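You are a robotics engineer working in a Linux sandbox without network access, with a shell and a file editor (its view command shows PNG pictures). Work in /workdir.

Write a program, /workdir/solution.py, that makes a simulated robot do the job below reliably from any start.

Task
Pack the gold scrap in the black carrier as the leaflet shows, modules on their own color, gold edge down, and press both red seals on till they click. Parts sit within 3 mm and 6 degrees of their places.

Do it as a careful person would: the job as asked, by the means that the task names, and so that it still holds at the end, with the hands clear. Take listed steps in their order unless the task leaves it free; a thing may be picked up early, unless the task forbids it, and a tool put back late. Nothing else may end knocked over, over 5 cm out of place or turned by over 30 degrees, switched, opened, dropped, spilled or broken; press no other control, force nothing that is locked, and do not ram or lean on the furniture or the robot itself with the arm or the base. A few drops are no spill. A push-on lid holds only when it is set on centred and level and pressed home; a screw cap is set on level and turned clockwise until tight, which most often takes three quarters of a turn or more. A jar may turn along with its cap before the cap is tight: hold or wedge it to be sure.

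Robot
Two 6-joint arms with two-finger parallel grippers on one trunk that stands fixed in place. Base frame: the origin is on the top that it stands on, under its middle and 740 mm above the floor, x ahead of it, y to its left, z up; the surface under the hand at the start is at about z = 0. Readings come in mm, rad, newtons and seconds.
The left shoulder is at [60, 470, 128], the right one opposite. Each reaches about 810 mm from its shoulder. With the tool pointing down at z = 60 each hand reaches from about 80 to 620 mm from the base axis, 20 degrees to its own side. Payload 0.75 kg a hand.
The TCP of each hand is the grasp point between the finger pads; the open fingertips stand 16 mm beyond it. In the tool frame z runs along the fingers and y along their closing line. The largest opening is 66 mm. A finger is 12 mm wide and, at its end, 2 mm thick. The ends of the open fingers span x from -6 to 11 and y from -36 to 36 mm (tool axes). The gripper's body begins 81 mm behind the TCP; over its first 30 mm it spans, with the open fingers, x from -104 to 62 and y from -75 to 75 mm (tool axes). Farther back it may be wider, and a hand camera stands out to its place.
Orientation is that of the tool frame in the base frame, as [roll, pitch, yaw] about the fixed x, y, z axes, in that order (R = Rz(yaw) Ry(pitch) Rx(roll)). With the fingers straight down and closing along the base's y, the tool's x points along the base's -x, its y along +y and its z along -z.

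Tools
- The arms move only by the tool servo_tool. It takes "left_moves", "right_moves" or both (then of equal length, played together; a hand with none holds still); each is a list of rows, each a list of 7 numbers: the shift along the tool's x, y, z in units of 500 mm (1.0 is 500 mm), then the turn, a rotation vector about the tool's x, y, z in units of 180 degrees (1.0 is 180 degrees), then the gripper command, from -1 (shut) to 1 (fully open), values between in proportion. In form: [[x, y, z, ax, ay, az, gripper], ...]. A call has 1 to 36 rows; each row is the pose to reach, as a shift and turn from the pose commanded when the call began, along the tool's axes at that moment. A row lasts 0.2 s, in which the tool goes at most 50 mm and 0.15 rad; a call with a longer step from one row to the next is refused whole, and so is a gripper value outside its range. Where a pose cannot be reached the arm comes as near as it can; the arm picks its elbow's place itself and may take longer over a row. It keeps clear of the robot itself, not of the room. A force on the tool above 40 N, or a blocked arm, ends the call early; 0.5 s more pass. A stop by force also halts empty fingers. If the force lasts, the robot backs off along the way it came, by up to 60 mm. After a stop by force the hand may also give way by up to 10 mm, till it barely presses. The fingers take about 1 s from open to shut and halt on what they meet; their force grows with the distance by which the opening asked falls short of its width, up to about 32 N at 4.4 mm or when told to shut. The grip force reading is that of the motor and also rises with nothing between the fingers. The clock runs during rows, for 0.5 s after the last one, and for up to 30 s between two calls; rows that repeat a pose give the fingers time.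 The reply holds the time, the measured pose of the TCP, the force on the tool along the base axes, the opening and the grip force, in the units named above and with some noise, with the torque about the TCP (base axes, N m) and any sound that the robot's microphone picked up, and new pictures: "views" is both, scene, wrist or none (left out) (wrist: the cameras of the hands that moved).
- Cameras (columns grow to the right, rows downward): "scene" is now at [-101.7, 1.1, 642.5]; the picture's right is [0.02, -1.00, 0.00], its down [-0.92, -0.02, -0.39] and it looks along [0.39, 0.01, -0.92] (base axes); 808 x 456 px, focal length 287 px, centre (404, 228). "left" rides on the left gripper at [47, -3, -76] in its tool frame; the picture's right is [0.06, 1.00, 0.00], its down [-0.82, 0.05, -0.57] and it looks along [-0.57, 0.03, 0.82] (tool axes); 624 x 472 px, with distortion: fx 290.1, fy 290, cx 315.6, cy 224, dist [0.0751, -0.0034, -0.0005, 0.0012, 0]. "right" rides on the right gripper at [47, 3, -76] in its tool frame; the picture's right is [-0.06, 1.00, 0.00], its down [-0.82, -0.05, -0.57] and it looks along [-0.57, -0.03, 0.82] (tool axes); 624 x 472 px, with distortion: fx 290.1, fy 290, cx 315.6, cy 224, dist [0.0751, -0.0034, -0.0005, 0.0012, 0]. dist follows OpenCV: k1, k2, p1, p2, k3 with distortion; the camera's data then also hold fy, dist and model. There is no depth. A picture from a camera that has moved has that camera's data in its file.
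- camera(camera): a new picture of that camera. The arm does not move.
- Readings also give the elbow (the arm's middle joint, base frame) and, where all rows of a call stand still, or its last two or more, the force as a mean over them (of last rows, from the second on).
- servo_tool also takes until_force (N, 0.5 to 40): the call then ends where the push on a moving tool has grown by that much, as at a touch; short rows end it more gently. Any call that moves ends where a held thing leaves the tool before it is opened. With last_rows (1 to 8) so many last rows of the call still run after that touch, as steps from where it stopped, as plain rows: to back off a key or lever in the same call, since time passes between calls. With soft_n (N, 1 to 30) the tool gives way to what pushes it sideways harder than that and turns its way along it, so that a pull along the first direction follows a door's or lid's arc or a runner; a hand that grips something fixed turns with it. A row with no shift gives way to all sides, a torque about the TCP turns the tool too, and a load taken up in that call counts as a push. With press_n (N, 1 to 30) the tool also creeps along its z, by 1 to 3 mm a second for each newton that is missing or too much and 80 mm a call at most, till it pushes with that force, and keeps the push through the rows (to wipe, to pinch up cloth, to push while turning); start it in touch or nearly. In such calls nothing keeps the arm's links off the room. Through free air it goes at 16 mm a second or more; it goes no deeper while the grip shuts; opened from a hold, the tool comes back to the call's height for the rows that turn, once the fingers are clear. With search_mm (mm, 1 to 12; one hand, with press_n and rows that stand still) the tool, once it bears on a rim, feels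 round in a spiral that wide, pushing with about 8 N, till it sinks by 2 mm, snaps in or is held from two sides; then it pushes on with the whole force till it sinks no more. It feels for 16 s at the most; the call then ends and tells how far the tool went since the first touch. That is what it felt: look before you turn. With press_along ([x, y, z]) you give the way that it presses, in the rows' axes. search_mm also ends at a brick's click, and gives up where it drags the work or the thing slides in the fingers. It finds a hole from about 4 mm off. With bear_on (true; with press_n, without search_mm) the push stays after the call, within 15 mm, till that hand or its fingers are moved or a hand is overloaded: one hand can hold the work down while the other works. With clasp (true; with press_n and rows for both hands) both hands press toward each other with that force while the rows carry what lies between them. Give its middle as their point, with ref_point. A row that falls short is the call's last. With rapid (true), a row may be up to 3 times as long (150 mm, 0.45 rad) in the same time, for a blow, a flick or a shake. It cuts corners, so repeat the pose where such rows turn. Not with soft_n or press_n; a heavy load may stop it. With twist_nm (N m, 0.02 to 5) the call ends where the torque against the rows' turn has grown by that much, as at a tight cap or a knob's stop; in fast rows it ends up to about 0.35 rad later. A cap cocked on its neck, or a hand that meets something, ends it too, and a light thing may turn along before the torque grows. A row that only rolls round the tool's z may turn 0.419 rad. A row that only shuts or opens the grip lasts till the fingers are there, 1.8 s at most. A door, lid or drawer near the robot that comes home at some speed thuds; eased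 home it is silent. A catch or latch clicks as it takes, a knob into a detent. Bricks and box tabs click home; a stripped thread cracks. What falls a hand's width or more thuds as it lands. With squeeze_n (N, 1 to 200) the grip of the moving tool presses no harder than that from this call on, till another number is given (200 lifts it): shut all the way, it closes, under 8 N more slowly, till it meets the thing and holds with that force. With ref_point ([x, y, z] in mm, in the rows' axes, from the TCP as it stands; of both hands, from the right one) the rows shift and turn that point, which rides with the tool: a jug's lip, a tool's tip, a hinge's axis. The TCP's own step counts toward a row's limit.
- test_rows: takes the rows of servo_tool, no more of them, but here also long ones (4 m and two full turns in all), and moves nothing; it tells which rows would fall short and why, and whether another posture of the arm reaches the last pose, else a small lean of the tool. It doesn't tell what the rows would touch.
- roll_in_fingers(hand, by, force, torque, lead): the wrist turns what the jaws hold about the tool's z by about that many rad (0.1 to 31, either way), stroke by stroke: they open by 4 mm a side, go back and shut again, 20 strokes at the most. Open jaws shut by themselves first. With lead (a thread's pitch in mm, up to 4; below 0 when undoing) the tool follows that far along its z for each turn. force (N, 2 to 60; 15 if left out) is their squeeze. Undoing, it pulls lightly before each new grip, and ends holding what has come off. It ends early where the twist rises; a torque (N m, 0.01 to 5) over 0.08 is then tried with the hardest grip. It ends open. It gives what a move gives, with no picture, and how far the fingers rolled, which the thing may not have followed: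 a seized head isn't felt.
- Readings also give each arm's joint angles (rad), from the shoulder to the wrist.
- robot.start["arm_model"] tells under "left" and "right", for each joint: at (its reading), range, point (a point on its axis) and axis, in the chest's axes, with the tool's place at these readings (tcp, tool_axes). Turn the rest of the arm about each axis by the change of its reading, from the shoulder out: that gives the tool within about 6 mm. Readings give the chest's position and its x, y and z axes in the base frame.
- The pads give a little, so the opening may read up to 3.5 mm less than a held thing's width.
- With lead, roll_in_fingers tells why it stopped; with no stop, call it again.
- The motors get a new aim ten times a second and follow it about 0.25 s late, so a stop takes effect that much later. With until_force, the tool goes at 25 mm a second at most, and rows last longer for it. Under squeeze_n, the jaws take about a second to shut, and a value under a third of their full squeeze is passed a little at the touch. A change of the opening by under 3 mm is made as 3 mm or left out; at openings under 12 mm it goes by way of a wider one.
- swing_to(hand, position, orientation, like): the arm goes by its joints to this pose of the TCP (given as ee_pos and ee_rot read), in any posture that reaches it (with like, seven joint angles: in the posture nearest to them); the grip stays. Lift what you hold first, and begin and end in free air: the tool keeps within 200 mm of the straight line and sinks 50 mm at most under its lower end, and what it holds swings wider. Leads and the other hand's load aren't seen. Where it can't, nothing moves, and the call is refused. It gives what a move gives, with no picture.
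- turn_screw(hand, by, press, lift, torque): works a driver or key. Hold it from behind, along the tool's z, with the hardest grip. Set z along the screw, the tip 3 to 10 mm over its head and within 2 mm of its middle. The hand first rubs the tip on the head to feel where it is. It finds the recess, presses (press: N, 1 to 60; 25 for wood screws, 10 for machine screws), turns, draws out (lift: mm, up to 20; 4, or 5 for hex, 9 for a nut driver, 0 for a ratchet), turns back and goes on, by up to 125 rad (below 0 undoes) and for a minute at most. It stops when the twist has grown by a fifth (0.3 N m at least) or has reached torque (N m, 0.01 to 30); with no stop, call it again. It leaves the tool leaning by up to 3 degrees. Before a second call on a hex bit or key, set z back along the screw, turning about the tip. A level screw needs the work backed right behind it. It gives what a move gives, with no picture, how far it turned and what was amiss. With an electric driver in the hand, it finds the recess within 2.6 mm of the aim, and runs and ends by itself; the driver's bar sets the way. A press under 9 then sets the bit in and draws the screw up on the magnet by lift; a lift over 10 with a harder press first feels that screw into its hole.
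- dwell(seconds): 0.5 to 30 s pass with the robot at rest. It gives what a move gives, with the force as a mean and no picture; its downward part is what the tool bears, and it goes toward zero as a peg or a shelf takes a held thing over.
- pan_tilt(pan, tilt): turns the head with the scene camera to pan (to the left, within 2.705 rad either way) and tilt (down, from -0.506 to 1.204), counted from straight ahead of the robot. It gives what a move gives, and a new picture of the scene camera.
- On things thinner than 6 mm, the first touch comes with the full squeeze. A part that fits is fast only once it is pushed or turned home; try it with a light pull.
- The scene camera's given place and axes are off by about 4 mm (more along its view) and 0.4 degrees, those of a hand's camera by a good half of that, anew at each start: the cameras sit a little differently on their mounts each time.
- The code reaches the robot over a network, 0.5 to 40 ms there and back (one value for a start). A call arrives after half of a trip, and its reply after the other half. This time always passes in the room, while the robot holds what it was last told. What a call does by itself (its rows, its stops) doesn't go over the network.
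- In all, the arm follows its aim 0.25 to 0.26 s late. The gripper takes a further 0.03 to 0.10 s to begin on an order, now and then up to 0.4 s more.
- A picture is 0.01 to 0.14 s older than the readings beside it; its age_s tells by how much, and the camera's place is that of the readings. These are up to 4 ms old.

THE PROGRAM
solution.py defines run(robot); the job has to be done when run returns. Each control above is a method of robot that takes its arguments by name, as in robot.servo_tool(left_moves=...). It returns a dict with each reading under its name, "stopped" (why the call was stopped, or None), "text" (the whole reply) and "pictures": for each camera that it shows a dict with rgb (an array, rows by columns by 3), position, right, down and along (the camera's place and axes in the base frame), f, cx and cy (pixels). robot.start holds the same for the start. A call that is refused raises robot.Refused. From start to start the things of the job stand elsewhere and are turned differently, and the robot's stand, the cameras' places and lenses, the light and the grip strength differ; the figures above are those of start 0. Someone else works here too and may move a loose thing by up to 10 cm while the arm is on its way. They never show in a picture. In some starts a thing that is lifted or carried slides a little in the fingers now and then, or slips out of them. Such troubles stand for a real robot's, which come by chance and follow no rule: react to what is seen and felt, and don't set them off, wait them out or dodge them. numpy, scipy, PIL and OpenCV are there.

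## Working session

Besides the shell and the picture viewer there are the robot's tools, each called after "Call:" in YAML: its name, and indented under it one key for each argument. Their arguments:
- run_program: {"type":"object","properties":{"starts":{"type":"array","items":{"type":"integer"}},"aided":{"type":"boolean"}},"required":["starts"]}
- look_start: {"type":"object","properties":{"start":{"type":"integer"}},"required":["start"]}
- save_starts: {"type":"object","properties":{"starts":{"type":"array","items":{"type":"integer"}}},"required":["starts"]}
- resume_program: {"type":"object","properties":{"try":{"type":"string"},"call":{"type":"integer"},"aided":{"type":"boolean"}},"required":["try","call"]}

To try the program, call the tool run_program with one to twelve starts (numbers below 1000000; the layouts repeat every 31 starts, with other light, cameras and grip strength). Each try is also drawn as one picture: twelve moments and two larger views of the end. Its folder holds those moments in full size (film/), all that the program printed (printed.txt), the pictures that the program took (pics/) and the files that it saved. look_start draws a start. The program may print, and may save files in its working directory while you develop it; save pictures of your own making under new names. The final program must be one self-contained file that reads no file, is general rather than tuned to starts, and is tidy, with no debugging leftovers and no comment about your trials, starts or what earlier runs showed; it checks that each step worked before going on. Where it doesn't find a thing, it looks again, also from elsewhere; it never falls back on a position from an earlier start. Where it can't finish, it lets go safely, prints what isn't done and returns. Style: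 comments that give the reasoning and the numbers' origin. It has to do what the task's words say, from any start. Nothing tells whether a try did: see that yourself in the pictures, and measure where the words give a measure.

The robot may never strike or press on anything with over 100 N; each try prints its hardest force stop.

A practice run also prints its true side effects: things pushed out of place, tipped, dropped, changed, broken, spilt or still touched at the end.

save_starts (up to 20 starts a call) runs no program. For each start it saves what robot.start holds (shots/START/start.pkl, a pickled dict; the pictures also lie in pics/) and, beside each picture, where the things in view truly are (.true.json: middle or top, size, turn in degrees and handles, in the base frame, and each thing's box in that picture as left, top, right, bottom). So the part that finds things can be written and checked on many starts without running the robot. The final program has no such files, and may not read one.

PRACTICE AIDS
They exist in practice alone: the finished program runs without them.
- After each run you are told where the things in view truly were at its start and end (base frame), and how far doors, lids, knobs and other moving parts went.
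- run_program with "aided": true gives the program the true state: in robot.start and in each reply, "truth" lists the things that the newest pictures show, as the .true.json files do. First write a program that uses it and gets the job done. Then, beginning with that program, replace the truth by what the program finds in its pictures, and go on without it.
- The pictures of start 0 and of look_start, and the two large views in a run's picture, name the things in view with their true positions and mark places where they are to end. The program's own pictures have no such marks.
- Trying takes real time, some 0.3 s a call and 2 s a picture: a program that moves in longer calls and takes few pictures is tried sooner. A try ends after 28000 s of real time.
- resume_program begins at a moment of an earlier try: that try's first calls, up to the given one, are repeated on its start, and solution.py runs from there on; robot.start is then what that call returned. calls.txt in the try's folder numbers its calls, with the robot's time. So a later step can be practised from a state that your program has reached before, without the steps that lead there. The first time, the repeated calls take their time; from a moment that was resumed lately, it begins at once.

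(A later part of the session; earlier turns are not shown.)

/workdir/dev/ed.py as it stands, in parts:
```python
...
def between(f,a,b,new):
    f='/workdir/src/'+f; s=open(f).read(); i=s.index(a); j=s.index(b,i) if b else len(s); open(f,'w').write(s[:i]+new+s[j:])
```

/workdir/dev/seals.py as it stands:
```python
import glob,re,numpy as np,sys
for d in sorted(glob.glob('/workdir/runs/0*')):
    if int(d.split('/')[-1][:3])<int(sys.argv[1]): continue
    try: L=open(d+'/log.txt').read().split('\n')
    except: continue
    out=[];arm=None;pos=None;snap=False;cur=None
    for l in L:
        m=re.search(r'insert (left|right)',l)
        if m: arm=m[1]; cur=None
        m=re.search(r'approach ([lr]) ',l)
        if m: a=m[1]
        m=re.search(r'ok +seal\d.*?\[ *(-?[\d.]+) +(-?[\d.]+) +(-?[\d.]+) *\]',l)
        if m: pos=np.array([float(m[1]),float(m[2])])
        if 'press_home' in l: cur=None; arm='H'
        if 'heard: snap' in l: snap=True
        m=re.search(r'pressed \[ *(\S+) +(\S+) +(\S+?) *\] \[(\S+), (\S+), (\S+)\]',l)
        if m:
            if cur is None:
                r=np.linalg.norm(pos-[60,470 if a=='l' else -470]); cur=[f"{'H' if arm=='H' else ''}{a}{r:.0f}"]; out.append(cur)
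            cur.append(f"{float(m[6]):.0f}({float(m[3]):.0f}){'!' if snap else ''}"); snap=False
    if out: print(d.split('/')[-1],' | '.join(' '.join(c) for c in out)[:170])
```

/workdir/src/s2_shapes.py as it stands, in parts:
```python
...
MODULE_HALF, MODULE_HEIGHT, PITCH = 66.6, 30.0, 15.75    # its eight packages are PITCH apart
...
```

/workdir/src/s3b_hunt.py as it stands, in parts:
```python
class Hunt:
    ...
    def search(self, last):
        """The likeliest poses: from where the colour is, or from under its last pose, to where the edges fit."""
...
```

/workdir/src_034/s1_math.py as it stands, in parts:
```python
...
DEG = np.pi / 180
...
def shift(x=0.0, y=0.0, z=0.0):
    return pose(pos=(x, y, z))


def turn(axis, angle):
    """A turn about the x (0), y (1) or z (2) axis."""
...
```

```bash
cd /workdir/dev && cat > mods.py <<'EOF'
import glob,re,sys,numpy as np,os
np.set_printoptions(suppress=True,precision=1,linewidth=200)
tot=fail=0; rows=[]
for f in sorted(glob.glob('/workdir/runs/0*/log.txt')):
    run=f.split('/')[3]
    if int(run[:3])<int(sys.argv[1]): continue
    kind=None; cur=None; yaw=0
    for l in open(f):
        m=re.search(r'PACK (\w+ \w+)',l)
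        if m: kind=m[1]
        if kind and 'module' in kind:
            m=re.search(r' insert (\w+)',l)
            if m: cur=dict(arm=m[1],mf=[],q2=0,run=run,t=l.split()[0],yaw=0)
            if cur is None: continue
            m=re.search(r'q2 ([\d.]+)',l)
            if m: cur['q2']=float(m[1])
            m=re.search(r'ok +carrier0.* yaw ([-\d.]+) tilt.*ERR',l)
            if m: cur['yaw']=np.radians(float(re.search(r'\] yaw ([-\d.]+)',l)[1]))
            m=re.search(r'misfit \[([^\]]*)\] z \[([^\]]*)\] F',l)
            if m: cur['mf'].append((np.array(m[1].split(),float),np.array(m[2].split(),float)))
            if ' release ' in l or 'TROUBLE' in l:
                cur['ok']=' release ' in l; cur['why']=l.split('TROUBLE')[-1].strip()[-30:]
                if cur['mf']: rows.append(cur)
                cur=None
print(len(rows),'inserts',sum(not r['ok'] for r in rows),'failed')
A=[]
for r in rows:
    c,s=np.cos(r['yaw']),np.sin(r['yaw'])
    loc=[(np.array([c*m[0]+s*m[1],-s*m[0]+c*m[1]]),z) for m,z in r['mf']]
    if len(loc)==2:
        sg=np.sign(loc[0][0][1]-loc[1][0][1])
        A.append([r['ok'],r['q2'],abs(loc[0][0][1]-loc[1][0][1]),loc[0][1].max(),loc[0][1].min()])
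    if not r['ok']: print(r['run'],r['t'],r['arm'][0],r['q2'],*[f"| {p} z {z.max():.1f} {z.min():.1f}" for p,z in loc])
A=np.array(A); ok=A[A[:,0]==1]; print('ok: back-move, high, low',np.percentile(ok[:,2:],[5,25,50,75,95],axis=0))
for lo,hi in ((0,1.1),(1.1,1.4),(1.4,2),(2,3)):
    s=[r['ok'] for r in rows if lo<=r['q2']<hi]; print(lo,hi,len(s),len(s)-sum(s))
EOF
python3 mods.py 28
```

```text
418 inserts 33 failed
028_start105 484.8 r 1.38 | [ 1.7 -1.2] z 25.1 17.8
028_start106 286.0 r 1.33 | [-4.3 -0.9] z 17.7 17.2
028_start110 374.2 r 1.24 | [ 0.5 -1.2] z 17.6 8.4 | [-0.  -1.5] z 17.3 -0.6
032_start115 500.1 r 0.78 | [-0.6  1.9] z 26.1 17.8
032_start119 323.2 r 0.73 | [-2.1 -1.1] z 27.5 17.7
032_start119 387.1 r 0.72 | [-2.8 -1. ] z 27.7 17.8
032_start120 457.6 r 0.92 | [-1.9 -1.6] z 28.0 17.7
032_start121 214.8 r 1.02 | [-0.  -1.1] z 18.1 14.6
033_start124 141.5 r 1.16 | [-0.5 -0.8] z 23.8 13.9
033_start125 123.8 r 1.24 | [0.4 0.5] z 18.8 9.4 | [-0.6 -3.4] z 17.7 12.5
033_start125 162.3 r 1.23 | [0.9 0.3] z 18.6 8.9 | [-0.5 -3.2] z 17.6 11.8
033_start125 194.9 r 1.2 | [0.6 0.5] z 19.4 9.5 | [-0.5 -4.1] z 17.5 11.1
033_start125 362.0 r 1.13 | [ 0.6 -0.1] z 18.1 8.9 | [-0.6 -3.8] z 17.2 11.8
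033_start130 312.1 r 1.08 | [-0.1 -0.4] z 20.8 11.0 | [0.3 3.5] z 17.5 13.4
033_start130 466.7 r 1.09 | [-0.6 -0.4] z 21.8 11.2 | [0.1 0.6] z 14.7 11.9
033_start139 283.8 r 1.75 | [-0.5 30.7] z 14.2 14.1
033_start26 477.5 r 0.9 | [-0.6 -0.6] z 22.9 13.7
034_start134 760.4 r 0.76 | [-2.3 -1.1] z 30.3 19.9
034_start134 814.0 r 0.78 | [-1. -1.] z 27.6 18.0
034_start134 856.7 r 0.77 | [-1.6 -0.7] z 25.0 15.7
034_start139 295.6 r 1.75 | [ 1.  -5.6] z 18.6 8.6 | [ 1.2 -6.3] z 18.6 -0.6
034_start26 491.0 r 0.91 | [-0.1 -0.7] z 22.9 13.7
035_start125 125.5 r 1.24 | [0.6 0.5] z 19.2 9.5 | [-0.4 -4. ] z 17.6 11.9
035_start125 165.0 r 1.21 | [0.6 0.4] z 18.8 9.0 | [-0.6 -4.7] z 17.7 11.7
035_start125 200.8 r 1.2 | [0.8 0.5] z 19.7 10.4 | [-0.8 -3.4] z 17.7 12.1
035_start129 637.3 l 2.04 | [-0.3  0.7] z 20.9 11.1 | [0.6 4.1] z 17.6 7.4
037_start156 327.0 r 1.05 | [-0.9 -0. ] z 19.8 10.3 | [-0.9 -3.7] z 17.2 12.1
037_start156 396.1 r 1.04 | [-0.9  0.5] z 17.6 8.3 | [-0.7 -3. ] z 17.0 11.5
037_start156 430.6 r 1.01 | [-0.8  0.6] z 22.1 12.0 | [-0.6 -1.1] z 17.2 13.7
037_start156 3682.3 r 1.09 | [-0.8  0.5] z 18.1 8.6 | [-0.7 -3.5] z 16.7 10.8
037_start156 3741.8 r 1.05 | [0.1 0.5] z 19.4 9.6 | [-0.8 -3.3] z 17.0 11.9
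037_start156 3781.5 r 1.04 | [-0.5  0.4] z 18.3 8.9 | [-0.8 -2.6] z 16.9 10.7
037_start156 4102.2 r 1.1 | [-0.2 -0. ] z 17.3 10.7 | [-0.4 -2.9] z 16.3 11.3
ok: back-move, high, low [[ 0.  16.3  6.9]
 [ 0.1 17.5  8. ]
 [ 0.2 18.3  8.6]
 [ 0.4 19.2  9.6]
 [ 1.3 21.4 12.1]]
0 1.1 105 18
1.1 1.4 135 12
1.4 2 126 2
2 3 52 1
```

```bash
cd /workdir/dev && cat > e41.py <<'EOF'
from ed import *
between('s7_job.py','        # The slot\'s end walls have no lead-in','        return slant + ','''        # The slot's end walls have no lead-in and leave about 1 mm of play.  So the module dips by
        # 4 degrees, its lower corner goes in 2 mm short of the wall, and a slant brings that corner
        # against the wall before the other one, 9 mm higher, goes in.  Levelling it swings the wrist
        # and makes the hand stray by 3 mm, so that waits until both corners are between the walls.
        end = np.sign(arm.grasp.T[0, 3])
        dipped = shift(end * MODULE_HALF) @ turn(1, end * 4 * DEG) @ shift(-end * MODULE_HALF)
        slant = [seat @ shift(end * along, 0, depth - sunk) @ dipped for along, sunk in ((-4, -4), (2.3, 10), (2, 15))]
''')
EOF
python3 e41.py; cd ..; ./build.sh
```

```text
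2388 solution.py
```

Call:
run_program:
  starts: [187,161,165,170,181,150,151,174,176,182,183,184]
  aided: true

```text
start 187: the program ran to its end; ended at 1250 s after 592 calls; force stops 0; side effects: none; picture: runs/038_start187/film.png
truly, at the start (base frame, mm): shipping carrier middle [165.0, 169.0, 26.0], turned 171.0 degrees; memory module middle [235.0, -81.0, 23.0], turned -90.0 degrees; memory module middle [235.0, -159.0, 23.0], turned -90.0 degrees; memory module middle [235.0, -107.0, 23.0], turned -90.0 degrees; memory module middle [235.0, -185.0, 23.0], turned -90.0 degrees; memory module middle [235.0, -55.0, 23.0], turned -90.0 degrees; memory module middle [235.0, -133.0, 23.0], turned -90.0 degrees; large ceramic chip middle [382.0, -27.0, 20.0], turned -90.0 degrees; large ceramic chip middle [380.0, -165.0, 20.0], turned -90.0 degrees; small ceramic chip middle [378.0, -100.0, 20.0], turned -86.0 degrees; small ceramic chip middle [384.0, -228.0, 20.0], turned -82.0 degrees; keeper bar middle [383.0, 200.0, 8.0], turned -90.0 degrees; carrier lid middle [384.0, 552.0, 37.0], turned -26.0 degrees; press seal middle [275.0, 8.0, 9.0], turned -83.0 degrees; press seal middle [379.0, 84.0, 9.0], turned 77.0 degrees; packing leaflet middle [569.0, 170.0, 133.0], turned -90.0 degrees
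truly, at the end (base frame, mm): shipping carrier middle [165.0, 167.0, 26.0], turned 171.0 degrees; memory module middle [263.0, 151.0, 23.0], turned -9.0 degrees; memory module middle [224.0, 156.0, 23.0], turned -9.0 degrees; memory module middle [244.0, 153.0, 23.0], turned -9.0 degrees; memory module middle [165.0, 166.0, 23.0], turned -9.0 degrees; memory module middle [204.0, 160.0, 23.0], turned -9.0 degrees; memory module middle [184.0, 163.0, 23.0], turned 171.0 degrees; large ceramic chip middle [123.0, 213.0, 18.0], turned -9.0 degrees; large ceramic chip middle [112.0, 137.0, 18.0], turned -9.0 degrees; small ceramic chip middle [73.0, 219.0, 18.0], turned 171.0 degrees; small ceramic chip middle [61.0, 145.0, 18.0], turned 170.0 degrees; keeper bar middle [213.0, 159.0, 46.0], turned 171.0 degrees; carrier lid middle [164.0, 167.0, 45.0], turned 171.0 degrees; press seal middle [15.0, 191.0, 22.0], turned -93.0 degrees; press seal middle [315.0, 142.0, 22.0], turned -115.0 degrees
Packed and sealed.

start 161: the program ran to its end; ended at 1784 s after 797 calls; force stops 0; side effects: none; picture: runs/038_start161/film.png
truly, at the start (base frame, mm): shipping carrier middle [183.0, 189.0, 26.0], turned -15.0 degrees; memory module middle [235.0, -81.0, 23.0], turned -90.0 degrees; memory module middle [235.0, -159.0, 23.0], turned -90.0 degrees; memory module middle [235.0, -107.0, 23.0], turned -90.0 degrees; memory module middle [235.0, -185.0, 23.0], turned -90.0 degrees; memory module middle [235.0, -55.0, 23.0], turned -90.0 degrees; memory module middle [235.0, -133.0, 23.0], turned -90.0 degrees; large ceramic chip middle [380.0, -18.0, 20.0], turned -96.0 degrees; large ceramic chip middle [380.0, -165.0, 20.0], turned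 -90.0 degrees; small ceramic chip middle [371.0, -99.0, 20.0], turned -86.0 degrees; small ceramic chip middle [380.0, -230.0, 20.0], turned -90.0 degrees; keeper bar middle [404.0, 274.0, 8.0], turned -97.0 degrees; carrier lid middle [298.0, 570.0, 37.0], turned 97.0 degrees; press seal middle [393.0, 164.0, 9.0], turned 89.0 degrees; press seal middle [551.0, -114.0, 9.0], turned -55.0 degrees; dead circuit board middle [600.0, -390.0, 8.0], turned -85.0 degrees
truly, at the end (base frame, mm): shipping carrier middle [180.0, 184.0, 26.0], turned -15.0 degrees; memory module middle [82.0, 209.0, 23.0], turned -15.0 degrees; memory module middle [122.0, 200.0, 23.0], turned -14.0 degrees; memory module middle [102.0, 204.0, 23.0], turned -15.0 degrees; memory module middle [180.0, 184.0, 23.0], turned 165.0 degrees; memory module middle [141.0, 193.0, 23.0], turned 166.0 degrees; memory module middle [160.0, 189.0, 23.0], turned -14.0 degrees; large ceramic chip middle [217.0, 135.0, 18.0], turned 165.0 degrees; large ceramic chip middle [236.0, 208.0, 18.0], turned 165.0 degrees; small ceramic chip middle [266.0, 122.0, 18.0], turned 165.0 degrees; small ceramic chip middle [284.0, 196.0, 18.0], turned -15.0 degrees; keeper bar middle [130.0, 196.0, 46.0], turned 165.0 degrees; carrier lid middle [179.0, 183.0, 45.0], turned 165.0 degrees; press seal middle [33.0, 222.0, 22.0], turned 75.0 degrees; press seal middle [327.0, 146.0, 22.0], turned 91.0 degrees
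the green module does not go down into its place
the green module does not go down into its place
the green module does not go down into its place
the seal does not go down into its place
the seal does not go down into its place
the seal does not go down into its place
Packed and sealed.

start 165: the program ran to its end; ended at 1412 s after 662 calls; force stops 0; side effects: none; picture: runs/038_start165/film.png
truly, at the start (base frame, mm): shipping carrier middle [290.0, 16.0, 26.0], turned -92.0 degrees; memory module middle [285.0, -231.0, 23.0], turned -90.0 degrees; memory module middle [285.0, -309.0, 23.0], turned -90.0 degrees; memory module middle [285.0, -257.0, 23.0], turned -90.0 degrees; memory module middle [285.0, -335.0, 23.0], turned -90.0 degrees; memory module middle [285.0, -205.0, 23.0], turned -90.0 degrees; memory module middle [285.0, -283.0, 23.0], turned -90.0 degrees; large ceramic chip middle [429.0, -173.0, 20.0], turned -96.0 degrees; large ceramic chip middle [429.0, -320.0, 20.0], turned -83.0 degrees; small ceramic chip middle [430.0, -245.0, 20.0], turned -90.0 degrees; small ceramic chip middle [430.0, -380.0, 20.0], turned -90.0 degrees; keeper bar middle [456.0, 108.0, 8.0], turned -88.0 degrees; carrier lid middle [348.0, 428.0, 37.0], turned 23.0 degrees; press seal middle [479.0, -18.0, 9.0], turned -62.0 degrees; press seal middle [584.0, -292.0, 9.0], turned -10.0 degrees; packing leaflet middle [610.0, -23.0, 133.0], turned -91.0 degrees
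truly, at the end (base frame, mm): shipping carrier middle [290.0, 16.0, 26.0], turned -92.0 degrees; memory module middle [294.0, 116.0, 23.0], turned 87.0 degrees; memory module middle [291.0, 76.0, 23.0], turned 88.0 degrees; memory module middle [293.0, 96.0, 23.0], turned 88.0 degrees; memory module middle [289.0, 16.0, 23.0], turned -92.0 degrees; memory module middle [292.0, 56.0, 23.0], turned 87.0 degrees; memory module middle [290.0, 36.0, 23.0], turned -92.0 degrees; large ceramic chip middle [251.0, -30.0, 18.0], turned -2.0 degrees; large ceramic chip middle [326.0, -34.0, 18.0], turned 88.0 degrees; small ceramic chip middle [248.0, -81.0, 18.0], turned -92.0 degrees; small ceramic chip middle [323.0, -84.0, 18.0], turned 87.0 degrees; keeper bar middle [292.0, 66.0, 46.0], turned 88.0 degrees; carrier lid middle [289.0, 16.0, 45.0], turned 88.0 degrees; press seal middle [296.0, 168.0, 22.0], turned -104.0 degrees; press seal middle [284.0, -135.0, 22.0], turned 34.0 degrees
the right arm was stopped: stopped in row 11 (right hand): the held thing left the tool; the commanded pose is now the measured one
the blue module has slipped out
the left arm was stopped: stopped in row 5 (left hand): the held thing left the tool; the commanded pose is now the measured one
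the lid has slipped out
the fingers missed the seal
Packed and sealed.

start 170: the program ran to its end; ended at 1133 s after 606 calls; force stops 0; side effects: none; picture: runs/038_start170/film.png
truly, at the start (base frame, mm): shipping carrier middle [265.0, -73.0, 26.0], turned 81.0 degrees; memory module middle [285.0, -331.0, 23.0], turned -90.0 degrees; memory module middle [285.0, -409.0, 23.0], turned -90.0 degrees; memory module middle [285.0, -357.0, 23.0], turned -90.0 degrees; memory module middle [285.0, -435.0, 23.0], turned -90.0 degrees; memory module middle [285.0, -305.0, 23.0], turned -90.0 degrees; memory module middle [285.0, -383.0, 23.0], turned -90.0 degrees; large ceramic chip middle [430.0, -270.0, 20.0], turned -90.0 degrees; large ceramic chip middle [430.0, -415.0, 20.0], turned -90.0 degrees; small ceramic chip middle [430.0, -345.0, 20.0], turned -90.0 degrees; small ceramic chip middle [430.0, -480.0, 20.0], turned -90.0 degrees; keeper bar middle [411.0, -36.0, 8.0], turned 79.0 degrees; carrier lid middle [196.0, 276.0, 37.0], turned -175.0 degrees; press seal middle [474.0, -131.0, 9.0], turned 68.0 degrees; press seal middle [477.0, -35.0, 9.0], turned -117.0 degrees
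truly, at the end (base frame, mm): shipping carrier middle [268.0, -72.0, 26.0], turned 82.0 degrees; memory module middle [254.0, -171.0, 23.0], turned 82.0 degrees; memory module middle [260.0, -132.0, 23.0], turned -98.0 degrees; memory module middle [257.0, -151.0, 23.0], turned -98.0 degrees; memory module middle [268.0, -72.0, 23.0], turned -98.0 degrees; memory module middle [263.0, -112.0, 23.0], turned -98.0 degrees; memory module middle [265.0, -91.0, 23.0], turned -98.0 degrees; large ceramic chip middle [313.0, -30.0, 18.0], turned -8.0 degrees; large ceramic chip middle [237.0, -20.0, 18.0], turned -8.0 degrees; small ceramic chip middle [318.0, 20.0, 18.0], turned 82.0 degrees; small ceramic chip middle [245.0, 31.0, 18.0], turned 82.0 degrees; keeper bar middle [262.0, -121.0, 46.0], turned 82.0 degrees; carrier lid middle [267.0, -72.0, 45.0], turned -98.0 degrees; press seal middle [247.0, -223.0, 22.0], turned 152.0 degrees; press seal middle [289.0, 78.0, 22.0], turned -170.0 degrees
the right arm was stopped: stopped in row 6 (right hand): the held thing left the tool; the commanded pose is now the measured one
the green module has slipped out
Packed and sealed.

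start 181: the program ran to its end; ended at 1343 s after 657 calls; force stops 0; side effects: none; picture: runs/038_start181/film.png
truly, at the start (base frame, mm): shipping carrier middle [201.0, 31.0, 26.0], turned -92.0 degrees; memory module middle [235.0, -181.0, 23.0], turned -90.0 degrees; memory module middle [235.0, -259.0, 23.0], turned -90.0 degrees; memory module middle [235.0, -207.0, 23.0], turned -90.0 degrees; memory module middle [235.0, -285.0, 23.0], turned -90.0 degrees; memory module middle [235.0, -155.0, 23.0], turned -90.0 degrees; memory module middle [235.0, -233.0, 23.0], turned -90.0 degrees; large ceramic chip middle [378.0, -127.0, 20.0], turned -89.0 degrees; large ceramic chip middle [380.0, -265.0, 20.0], turned -90.0 degrees; small ceramic chip middle [377.0, -194.0, 20.0], turned -97.0 degrees; small ceramic chip middle [380.0, -330.0, 20.0], turned -90.0 degrees; keeper bar middle [385.0, 178.0, 8.0], turned 115.0 degrees; carrier lid middle [327.0, 402.0, 37.0], turned -9.0 degrees; press seal middle [341.0, 28.0, 9.0], turned 41.0 degrees; press seal middle [485.0, -174.0, 9.0], turned -20.0 degrees; packing leaflet middle [569.0, 70.0, 133.0], turned -90.0 degrees
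truly, at the end (base frame, mm): shipping carrier middle [200.0, 31.0, 26.0], turned -92.0 degrees; memory module middle [204.0, 131.0, 23.0], turned 88.0 degrees; memory module middle [202.0, 92.0, 23.0], turned 88.0 degrees; memory module middle [203.0, 111.0, 23.0], turned -92.0 degrees; memory module middle [200.0, 31.0, 23.0], turned -92.0 degrees; memory module middle [201.0, 72.0, 23.0], turned -92.0 degrees; memory module middle [201.0, 51.0, 23.0], turned -92.0 degrees; large ceramic chip middle [160.0, -16.0, 18.0], turned -2.0 degrees; large ceramic chip middle [237.0, -18.0, 18.0], turned 178.0 degrees; small ceramic chip middle [158.0, -67.0, 18.0], turned -92.0 degrees; small ceramic chip middle [235.0, -69.0, 18.0], turned 88.0 degrees; keeper bar middle [202.0, 82.0, 46.0], turned 88.0 degrees; carrier lid middle [200.0, 32.0, 45.0], turned -92.0 degrees; press seal middle [206.0, 183.0, 22.0], turned -53.0 degrees; press seal middle [195.0, -120.0, 22.0], turned -24.0 degrees; dead circuit board middle [600.0, -490.0, 8.0], turned -85.0 degrees
the green module does not go down into its place
the right arm was stopped: stopped in row 12 (right hand): the held thing left the tool; the commanded pose is now the measured one
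the green module has slipped out
the right arm was stopped: stopped in row 6 (right hand): the held thing left the tool; the commanded pose is now the measured one
the green module has slipped out
the blue module does not go down into its place
Packed and sealed.

start 150: the program ran to its end; ended at 1134 s after 590 calls; force stops 0; side effects: none; picture: runs/038_start150/film.png
truly, at the start (base frame, mm): shipping carrier middle [201.0, 31.0, 26.0], turned -92.0 degrees; memory module middle [235.0, -181.0, 23.0], turned -90.0 degrees; memory module middle [235.0, -259.0, 23.0], turned -90.0 degrees; memory module middle [235.0, -207.0, 23.0], turned -90.0 degrees; memory module middle [235.0, -285.0, 23.0], turned -90.0 degrees; memory module middle [235.0, -155.0, 23.0], turned -90.0 degrees; memory module middle [235.0, -233.0, 23.0], turned -90.0 degrees; large ceramic chip middle [378.0, -127.0, 20.0], turned -89.0 degrees; large ceramic chip middle [380.0, -265.0, 20.0], turned -90.0 degrees; small ceramic chip middle [377.0, -194.0, 20.0], turned -97.0 degrees; small ceramic chip middle [380.0, -330.0, 20.0], turned -90.0 degrees; keeper bar middle [385.0, 178.0, 8.0], turned 115.0 degrees; carrier lid middle [327.0, 402.0, 37.0], turned -9.0 degrees; press seal middle [341.0, 28.0, 9.0], turned 41.0 degrees; press seal middle [485.0, -175.0, 9.0], turned -20.0 degrees; packing leaflet middle [569.0, 70.0, 133.0], turned -90.0 degrees
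truly, at the end (base frame, mm): shipping carrier middle [201.0, 31.0, 26.0], turned -92.0 degrees; memory module middle [205.0, 131.0, 23.0], turned -92.0 degrees; memory module middle [203.0, 91.0, 23.0], turned 88.0 degrees; memory module middle [204.0, 111.0, 23.0], turned 88.0 degrees; memory module middle [201.0, 31.0, 23.0], turned -92.0 degrees; memory module middle [202.0, 71.0, 23.0], turned -92.0 degrees; memory module middle [201.0, 52.0, 23.0], turned -92.0 degrees; large ceramic chip middle [161.0, -15.0, 18.0], turned -2.0 degrees; large ceramic chip middle [238.0, -17.0, 18.0], turned 178.0 degrees; small ceramic chip middle [160.0, -67.0, 18.0], turned 88.0 degrees; small ceramic chip middle [236.0, -69.0, 18.0], turned 88.0 degrees; keeper bar middle [202.0, 82.0, 46.0], turned 88.0 degrees; carrier lid middle [200.0, 32.0, 45.0], turned -92.0 degrees; press seal middle [207.0, 183.0, 22.0], turned -54.0 degrees; press seal middle [195.0, -120.0, 22.0], turned 2.0 degrees; dead circuit board middle [600.0, -490.0, 8.0], turned -85.0 degrees
Packed and sealed.

start 151: the program ran to its end; ended at 1289 s after 631 calls; force stops 0; side effects: none; picture: runs/038_start151/film.png
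truly, at the start (base frame, mm): shipping carrier middle [292.0, 64.0, 26.0], turned -84.0 degrees; memory module middle [285.0, -231.0, 23.0], turned -90.0 degrees; memory module middle [285.0, -309.0, 23.0], turned -90.0 degrees; memory module middle [279.0, -256.0, 23.0], turned -90.0 degrees; memory module middle [285.0, -335.0, 23.0], turned -90.0 degrees; memory module middle [285.0, -205.0, 23.0], turned -90.0 degrees; memory module middle [285.0, -283.0, 23.0], turned -90.0 degrees; large ceramic chip middle [435.0, -178.0, 20.0], turned -86.0 degrees; large ceramic chip middle [431.0, -309.0, 20.0], turned -86.0 degrees; small ceramic chip middle [439.0, -242.0, 20.0], turned -83.0 degrees; small ceramic chip middle [428.0, -375.0, 20.0], turned -90.0 degrees; keeper bar middle [433.0, -22.0, 8.0], turned 78.0 degrees; carrier lid middle [358.0, 390.0, 37.0], turned 172.0 degrees; press seal middle [551.0, -344.0, 9.0], turned -173.0 degrees; press seal middle [496.0, 25.0, 9.0], turned 120.0 degrees; packing leaflet middle [624.0, 8.0, 133.0], turned -90.0 degrees
truly, at the end (base frame, mm): shipping carrier middle [291.0, 64.0, 26.0], turned -84.0 degrees; memory module middle [281.0, 164.0, 23.0], turned 95.0 degrees; memory module middle [285.0, 124.0, 23.0], turned -85.0 degrees; memory module middle [284.0, 143.0, 23.0], turned -84.0 degrees; memory module middle [291.0, 64.0, 23.0], turned 96.0 degrees; memory module middle [287.0, 104.0, 23.0], turned -84.0 degrees; memory module middle [289.0, 85.0, 23.0], turned 96.0 degrees; large ceramic chip middle [257.0, 13.0, 18.0], turned -174.0 degrees; large ceramic chip middle [334.0, 20.0, 18.0], turned -175.0 degrees; small ceramic chip middle [263.0, -37.0, 18.0], turned 95.0 degrees; small ceramic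 chip middle [339.0, -30.0, 18.0], turned 95.0 degrees; keeper bar middle [286.0, 115.0, 46.0], turned 95.0 degrees; carrier lid middle [292.0, 64.0, 45.0], turned 96.0 degrees; press seal middle [306.0, -87.0, 22.0], turned -74.0 degrees; press seal middle [276.0, 216.0, 22.0], turned 78.0 degrees
the right hand does not settle where it should
the seal does not go down into its place
Packed and sealed.

start 174: the program ran to its end; ended at 1201 s after 602 calls; force stops 0; side effects: none; picture: runs/038_start174/film.png
truly, at the start (base frame, mm): shipping carrier middle [246.0, 79.0, 26.0], turned -88.0 degrees; memory module middle [235.0, -181.0, 23.0], turned -90.0 degrees; memory module middle [235.0, -259.0, 23.0], turned -90.0 degrees; memory module middle [235.0, -207.0, 23.0], turned -90.0 degrees; memory module middle [234.0, -285.0, 23.0], turned -90.0 degrees; memory module middle [235.0, -155.0, 23.0], turned -90.0 degrees; memory module middle [235.0, -233.0, 23.0], turned -90.0 degrees; large ceramic chip middle [385.0, -113.0, 20.0], turned -95.0 degrees; large ceramic chip middle [377.0, -269.0, 20.0], turned -90.0 degrees; small ceramic chip middle [370.0, -197.0, 20.0], turned -87.0 degrees; small ceramic chip middle [374.0, -328.0, 20.0], turned -86.0 degrees; keeper bar middle [405.0, 180.0, 8.0], turned -90.0 degrees; carrier lid middle [290.0, 449.0, 37.0], turned 73.0 degrees; press seal middle [373.0, 45.0, 9.0], turned 164.0 degrees; press seal middle [370.0, -22.0, 9.0], turned -9.0 degrees; packing leaflet middle [535.0, 1.0, 133.0], turned -92.0 degrees
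truly, at the end (base frame, mm): shipping carrier middle [245.0, 79.0, 26.0], turned -88.0 degrees; memory module middle [242.0, 179.0, 23.0], turned 92.0 degrees; memory module middle [243.0, 139.0, 23.0], turned -88.0 degrees; memory module middle [242.0, 159.0, 23.0], turned -88.0 degrees; memory module middle [245.0, 78.0, 23.0], turned 92.0 degrees; memory module middle [244.0, 119.0, 23.0], turned 92.0 degrees; memory module middle [244.0, 99.0, 23.0], turned 92.0 degrees; large ceramic chip middle [209.0, 29.0, 18.0], turned 2.0 degrees; large ceramic chip middle [285.0, 32.0, 18.0], turned 2.0 degrees; small ceramic chip middle [211.0, -21.0, 18.0], turned -178.0 degrees; small ceramic chip middle [287.0, -19.0, 18.0], turned -88.0 degrees; keeper bar middle [244.0, 128.0, 46.0], turned -88.0 degrees; carrier lid middle [244.0, 78.0, 45.0], turned -88.0 degrees; press seal middle [240.0, 231.0, 22.0], turned -147.0 degrees; press seal middle [251.0, -73.0, 22.0], turned -55.0 degrees; dead circuit board middle [600.0, -490.0, 8.0], turned -85.0 degrees
Packed and sealed.

start 176: the program ran to its end; ended at 1129 s after 562 calls; force stops 0; side effects: none; picture: runs/038_start176/film.png
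truly, at the start (base frame, mm): shipping carrier middle [173.0, 23.0, 26.0], turned -79.0 degrees; memory module middle [285.0, -231.0, 23.0], turned -90.0 degrees; memory module middle [285.0, -309.0, 23.0], turned -90.0 degrees; memory module middle [285.0, -257.0, 23.0], turned -90.0 degrees; memory module middle [285.0, -335.0, 23.0], turned -90.0 degrees; memory module middle [285.0, -205.0, 23.0], turned -90.0 degrees; memory module middle [285.0, -283.0, 23.0], turned -90.0 degrees; large ceramic chip middle [430.0, -170.0, 20.0], turned -90.0 degrees; large ceramic chip middle [433.0, -319.0, 20.0], turned -95.0 degrees; small ceramic chip middle [430.0, -260.0, 19.0], turned -84.0 degrees; small ceramic chip middle [445.0, -384.0, 19.0], turned -91.0 degrees; keeper bar middle [372.0, 158.0, 8.0], turned -47.0 degrees; carrier lid middle [333.0, 337.0, 37.0], turned 177.0 degrees; press seal middle [452.0, 22.0, 9.0], turned 140.0 degrees; press seal middle [490.0, -103.0, 9.0], turned -155.0 degrees; packing leaflet middle [619.0, 20.0, 133.0], turned -90.0 degrees
truly, at the end (base frame, mm): shipping carrier middle [173.0, 23.0, 26.0], turned -79.0 degrees; memory module middle [154.0, 120.0, 23.0], turned 101.0 degrees; memory module middle [161.0, 81.0, 23.0], turned 101.0 degrees; memory module middle [157.0, 101.0, 23.0], turned -79.0 degrees; memory module middle [173.0, 22.0, 23.0], turned -79.0 degrees; memory module middle [164.0, 61.0, 23.0], turned -79.0 degrees; memory module middle [169.0, 42.0, 23.0], turned -79.0 degrees; large ceramic chip middle [145.0, -32.0, 18.0], turned -169.0 degrees; large ceramic chip middle [219.0, -17.0, 18.0], turned -169.0 degrees; small ceramic chip middle [156.0, -82.0, 18.0], turned 101.0 degrees; small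 ceramic chip middle [230.0, -67.0, 18.0], turned 11.0 degrees; keeper bar middle [163.0, 72.0, 46.0], turned -79.0 degrees; carrier lid middle [172.0, 23.0, 45.0], turned 101.0 degrees; press seal middle [143.0, 172.0, 22.0], turned 106.0 degrees; press seal middle [203.0, -126.0, 22.0], turned -78.0 degrees
the right arm was stopped: stopped in row 10 (right hand): the held thing left the tool; the commanded pose is now the measured one
the large chip has slipped out
Packed and sealed.

start 182: the program ran to its end; ended at 1172 s after 570 calls; force stops 0; side effects: none; picture: runs/038_start182/film.png
truly, at the start (base frame, mm): shipping carrier middle [292.0, 64.0, 26.0], turned -84.0 degrees; memory module middle [285.0, -231.0, 23.0], turned -90.0 degrees; memory module middle [285.0, -309.0, 23.0], turned -90.0 degrees; memory module middle [279.0, -256.0, 23.0], turned -90.0 degrees; memory module middle [285.0, -335.0, 23.0], turned -90.0 degrees; memory module middle [285.0, -205.0, 23.0], turned -90.0 degrees; memory module middle [285.0, -283.0, 23.0], turned -90.0 degrees; large ceramic chip middle [435.0, -178.0, 20.0], turned -86.0 degrees; large ceramic chip middle [431.0, -309.0, 20.0], turned -86.0 degrees; small ceramic chip middle [439.0, -242.0, 20.0], turned -83.0 degrees; small ceramic chip middle [428.0, -375.0, 20.0], turned -90.0 degrees; keeper bar middle [433.0, -22.0, 8.0], turned 78.0 degrees; carrier lid middle [358.0, 390.0, 37.0], turned 172.0 degrees; press seal middle [551.0, -344.0, 9.0], turned -173.0 degrees; press seal middle [496.0, 25.0, 9.0], turned 120.0 degrees; packing leaflet middle [624.0, 8.0, 133.0], turned -90.0 degrees
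truly, at the end (base frame, mm): shipping carrier middle [281.0, 65.0, 26.0], turned -82.0 degrees; memory module middle [268.0, 164.0, 23.0], turned 98.0 degrees; memory module middle [272.0, 124.0, 23.0], turned -82.0 degrees; memory module middle [271.0, 144.0, 23.0], turned -82.0 degrees; memory module middle [281.0, 65.0, 23.0], turned 98.0 degrees; memory module middle [275.0, 105.0, 23.0], turned -82.0 degrees; memory module middle [278.0, 84.0, 23.0], turned 98.0 degrees; large ceramic chip middle [250.0, 12.0, 18.0], turned 8.0 degrees; large ceramic chip middle [326.0, 22.0, 18.0], turned -172.0 degrees; small ceramic chip middle [257.0, -39.0, 18.0], turned -83.0 degrees; small ceramic chip middle [333.0, -29.0, 18.0], turned 98.0 degrees; keeper bar middle [274.0, 114.0, 46.0], turned 98.0 degrees; carrier lid middle [281.0, 64.0, 45.0], turned 98.0 degrees; press seal middle [302.0, -86.0, 22.0], turned -61.0 degrees; press seal middle [261.0, 215.0, 22.0], turned 80.0 degrees
Packed and sealed.

start 183: the program ran to its end; ended at 1230 s after 589 calls; force stops 0; side effects: none; picture: runs/038_start183/film.png
truly, at the start (base frame, mm): shipping carrier middle [305.0, -38.0, 26.0], turned -89.0 degrees; memory module middle [285.0, -281.0, 23.0], turned -90.0 degrees; memory module middle [285.0, -359.0, 23.0], turned -90.0 degrees; memory module middle [285.0, -307.0, 23.0], turned -90.0 degrees; memory module middle [285.0, -385.0, 23.0], turned -90.0 degrees; memory module middle [285.0, -255.0, 23.0], turned -90.0 degrees; memory module middle [285.0, -333.0, 23.0], turned -90.0 degrees; large ceramic chip middle [434.0, -226.0, 20.0], turned -96.0 degrees; large ceramic chip middle [429.0, -357.0, 20.0], turned -96.0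 degrees; small ceramic chip middle [430.0, -295.0, 20.0], turned -90.0 degrees; small ceramic chip middle [430.0, -430.0, 20.0], turned -90.0 degrees; keeper bar middle [440.0, 72.0, 8.0], turned 82.0 degrees; carrier lid middle [325.0, 278.0, 37.0], turned -13.0 degrees; press seal middle [447.0, -140.0, 9.0], turned -31.0 degrees; press seal middle [492.0, 69.0, 9.0], turned 1.0 degrees; packing leaflet middle [619.0, -30.0, 133.0], turned -90.0 degrees
truly, at the end (base frame, mm): shipping carrier middle [305.0, -38.0, 26.0], turned -89.0 degrees; memory module middle [303.0, 61.0, 23.0], turned 91.0 degrees; memory module middle [304.0, 21.0, 23.0], turned 91.0 degrees; memory module middle [303.0, 41.0, 23.0], turned 91.0 degrees; memory module middle [305.0, -39.0, 23.0], turned -89.0 degrees; memory module middle [304.0, 1.0, 23.0], turned -89.0 degrees; memory module middle [304.0, -18.0, 23.0], turned -89.0 degrees; large ceramic chip middle [267.0, -88.0, 18.0], turned -179.0 degrees; large ceramic chip middle [343.0, -86.0, 18.0], turned -89.0 degrees; small ceramic chip middle [269.0, -139.0, 18.0], turned -89.0 degrees; small ceramic chip middle [345.0, -136.0, 18.0], turned 1.0 degrees; keeper bar middle [305.0, 11.0, 46.0], turned 91.0 degrees; carrier lid middle [304.0, -39.0, 45.0], turned 91.0 degrees; press seal middle [307.0, -190.0, 22.0], turned 63.0 degrees; press seal middle [302.0, 114.0, 22.0], turned -66.0 degrees
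the green module does not go down into its place
Packed and sealed.

start 184: the program ran to its end; ended at 1195 s after 615 calls; force stops 0; side effects: none; picture: runs/038_start184/film.png
truly, at the start (base frame, mm): shipping carrier middle [284.0, 30.0, 26.0], turned -90.0 degrees; memory module middle [285.0, -231.0, 23.0], turned -90.0 degrees; memory module middle [285.0, -309.0, 23.0], turned -90.0 degrees; memory module middle [285.0, -257.0, 23.0], turned -90.0 degrees; memory module middle [285.0, -335.0, 23.0], turned -90.0 degrees; memory module middle [285.0, -205.0, 23.0], turned -90.0 degrees; memory module middle [285.0, -283.0, 23.0], turned -90.0 degrees; large ceramic chip middle [428.0, -164.0, 20.0], turned -95.0 degrees; large ceramic chip middle [430.0, -315.0, 20.0], turned -90.0 degrees; small ceramic chip middle [424.0, -249.0, 20.0], turned -78.0 degrees; small ceramic chip middle [433.0, -377.0, 20.0], turned -95.0 degrees; keeper bar middle [429.0, -3.0, 8.0], turned -102.0 degrees; carrier lid middle [374.0, 400.0, 37.0], turned 175.0 degrees; press seal middle [295.0, -170.0, 9.0], turned -158.0 degrees; press seal middle [523.0, -247.0, 9.0], turned 20.0 degrees; packing leaflet middle [587.0, 31.0, 133.0], turned -87.0 degrees
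truly, at the end (base frame, mm): shipping carrier middle [283.0, 29.0, 26.0], turned -90.0 degrees; memory module middle [283.0, 129.0, 23.0], turned 90.0 degrees; memory module middle [282.0, 89.0, 23.0], turned 90.0 degrees; memory module middle [283.0, 109.0, 23.0], turned -90.0 degrees; memory module middle [282.0, 29.0, 23.0], turned -90.0 degrees; memory module middle [282.0, 70.0, 23.0], turned -90.0 degrees; memory module middle [282.0, 49.0, 23.0], turned -90.0 degrees; large ceramic chip middle [245.0, -19.0, 18.0], turned -180.0 degrees; large ceramic chip middle [321.0, -19.0, 18.0], turned -180.0 degrees; small ceramic chip middle [246.0, -70.0, 18.0], turned 90.0 degrees; small ceramic chip middle [322.0, -69.0, 18.0], turned 90.0 degrees; keeper bar middle [282.0, 80.0, 46.0], turned -90.0 degrees; carrier lid middle [283.0, 29.0, 45.0], turned 90.0 degrees; press seal middle [283.0, 181.0, 22.0], turned 113.0 degrees; press seal middle [283.0, -123.0, 22.0], turned 109.0 degrees
the seal does not go down into its place
Packed and sealed.
```

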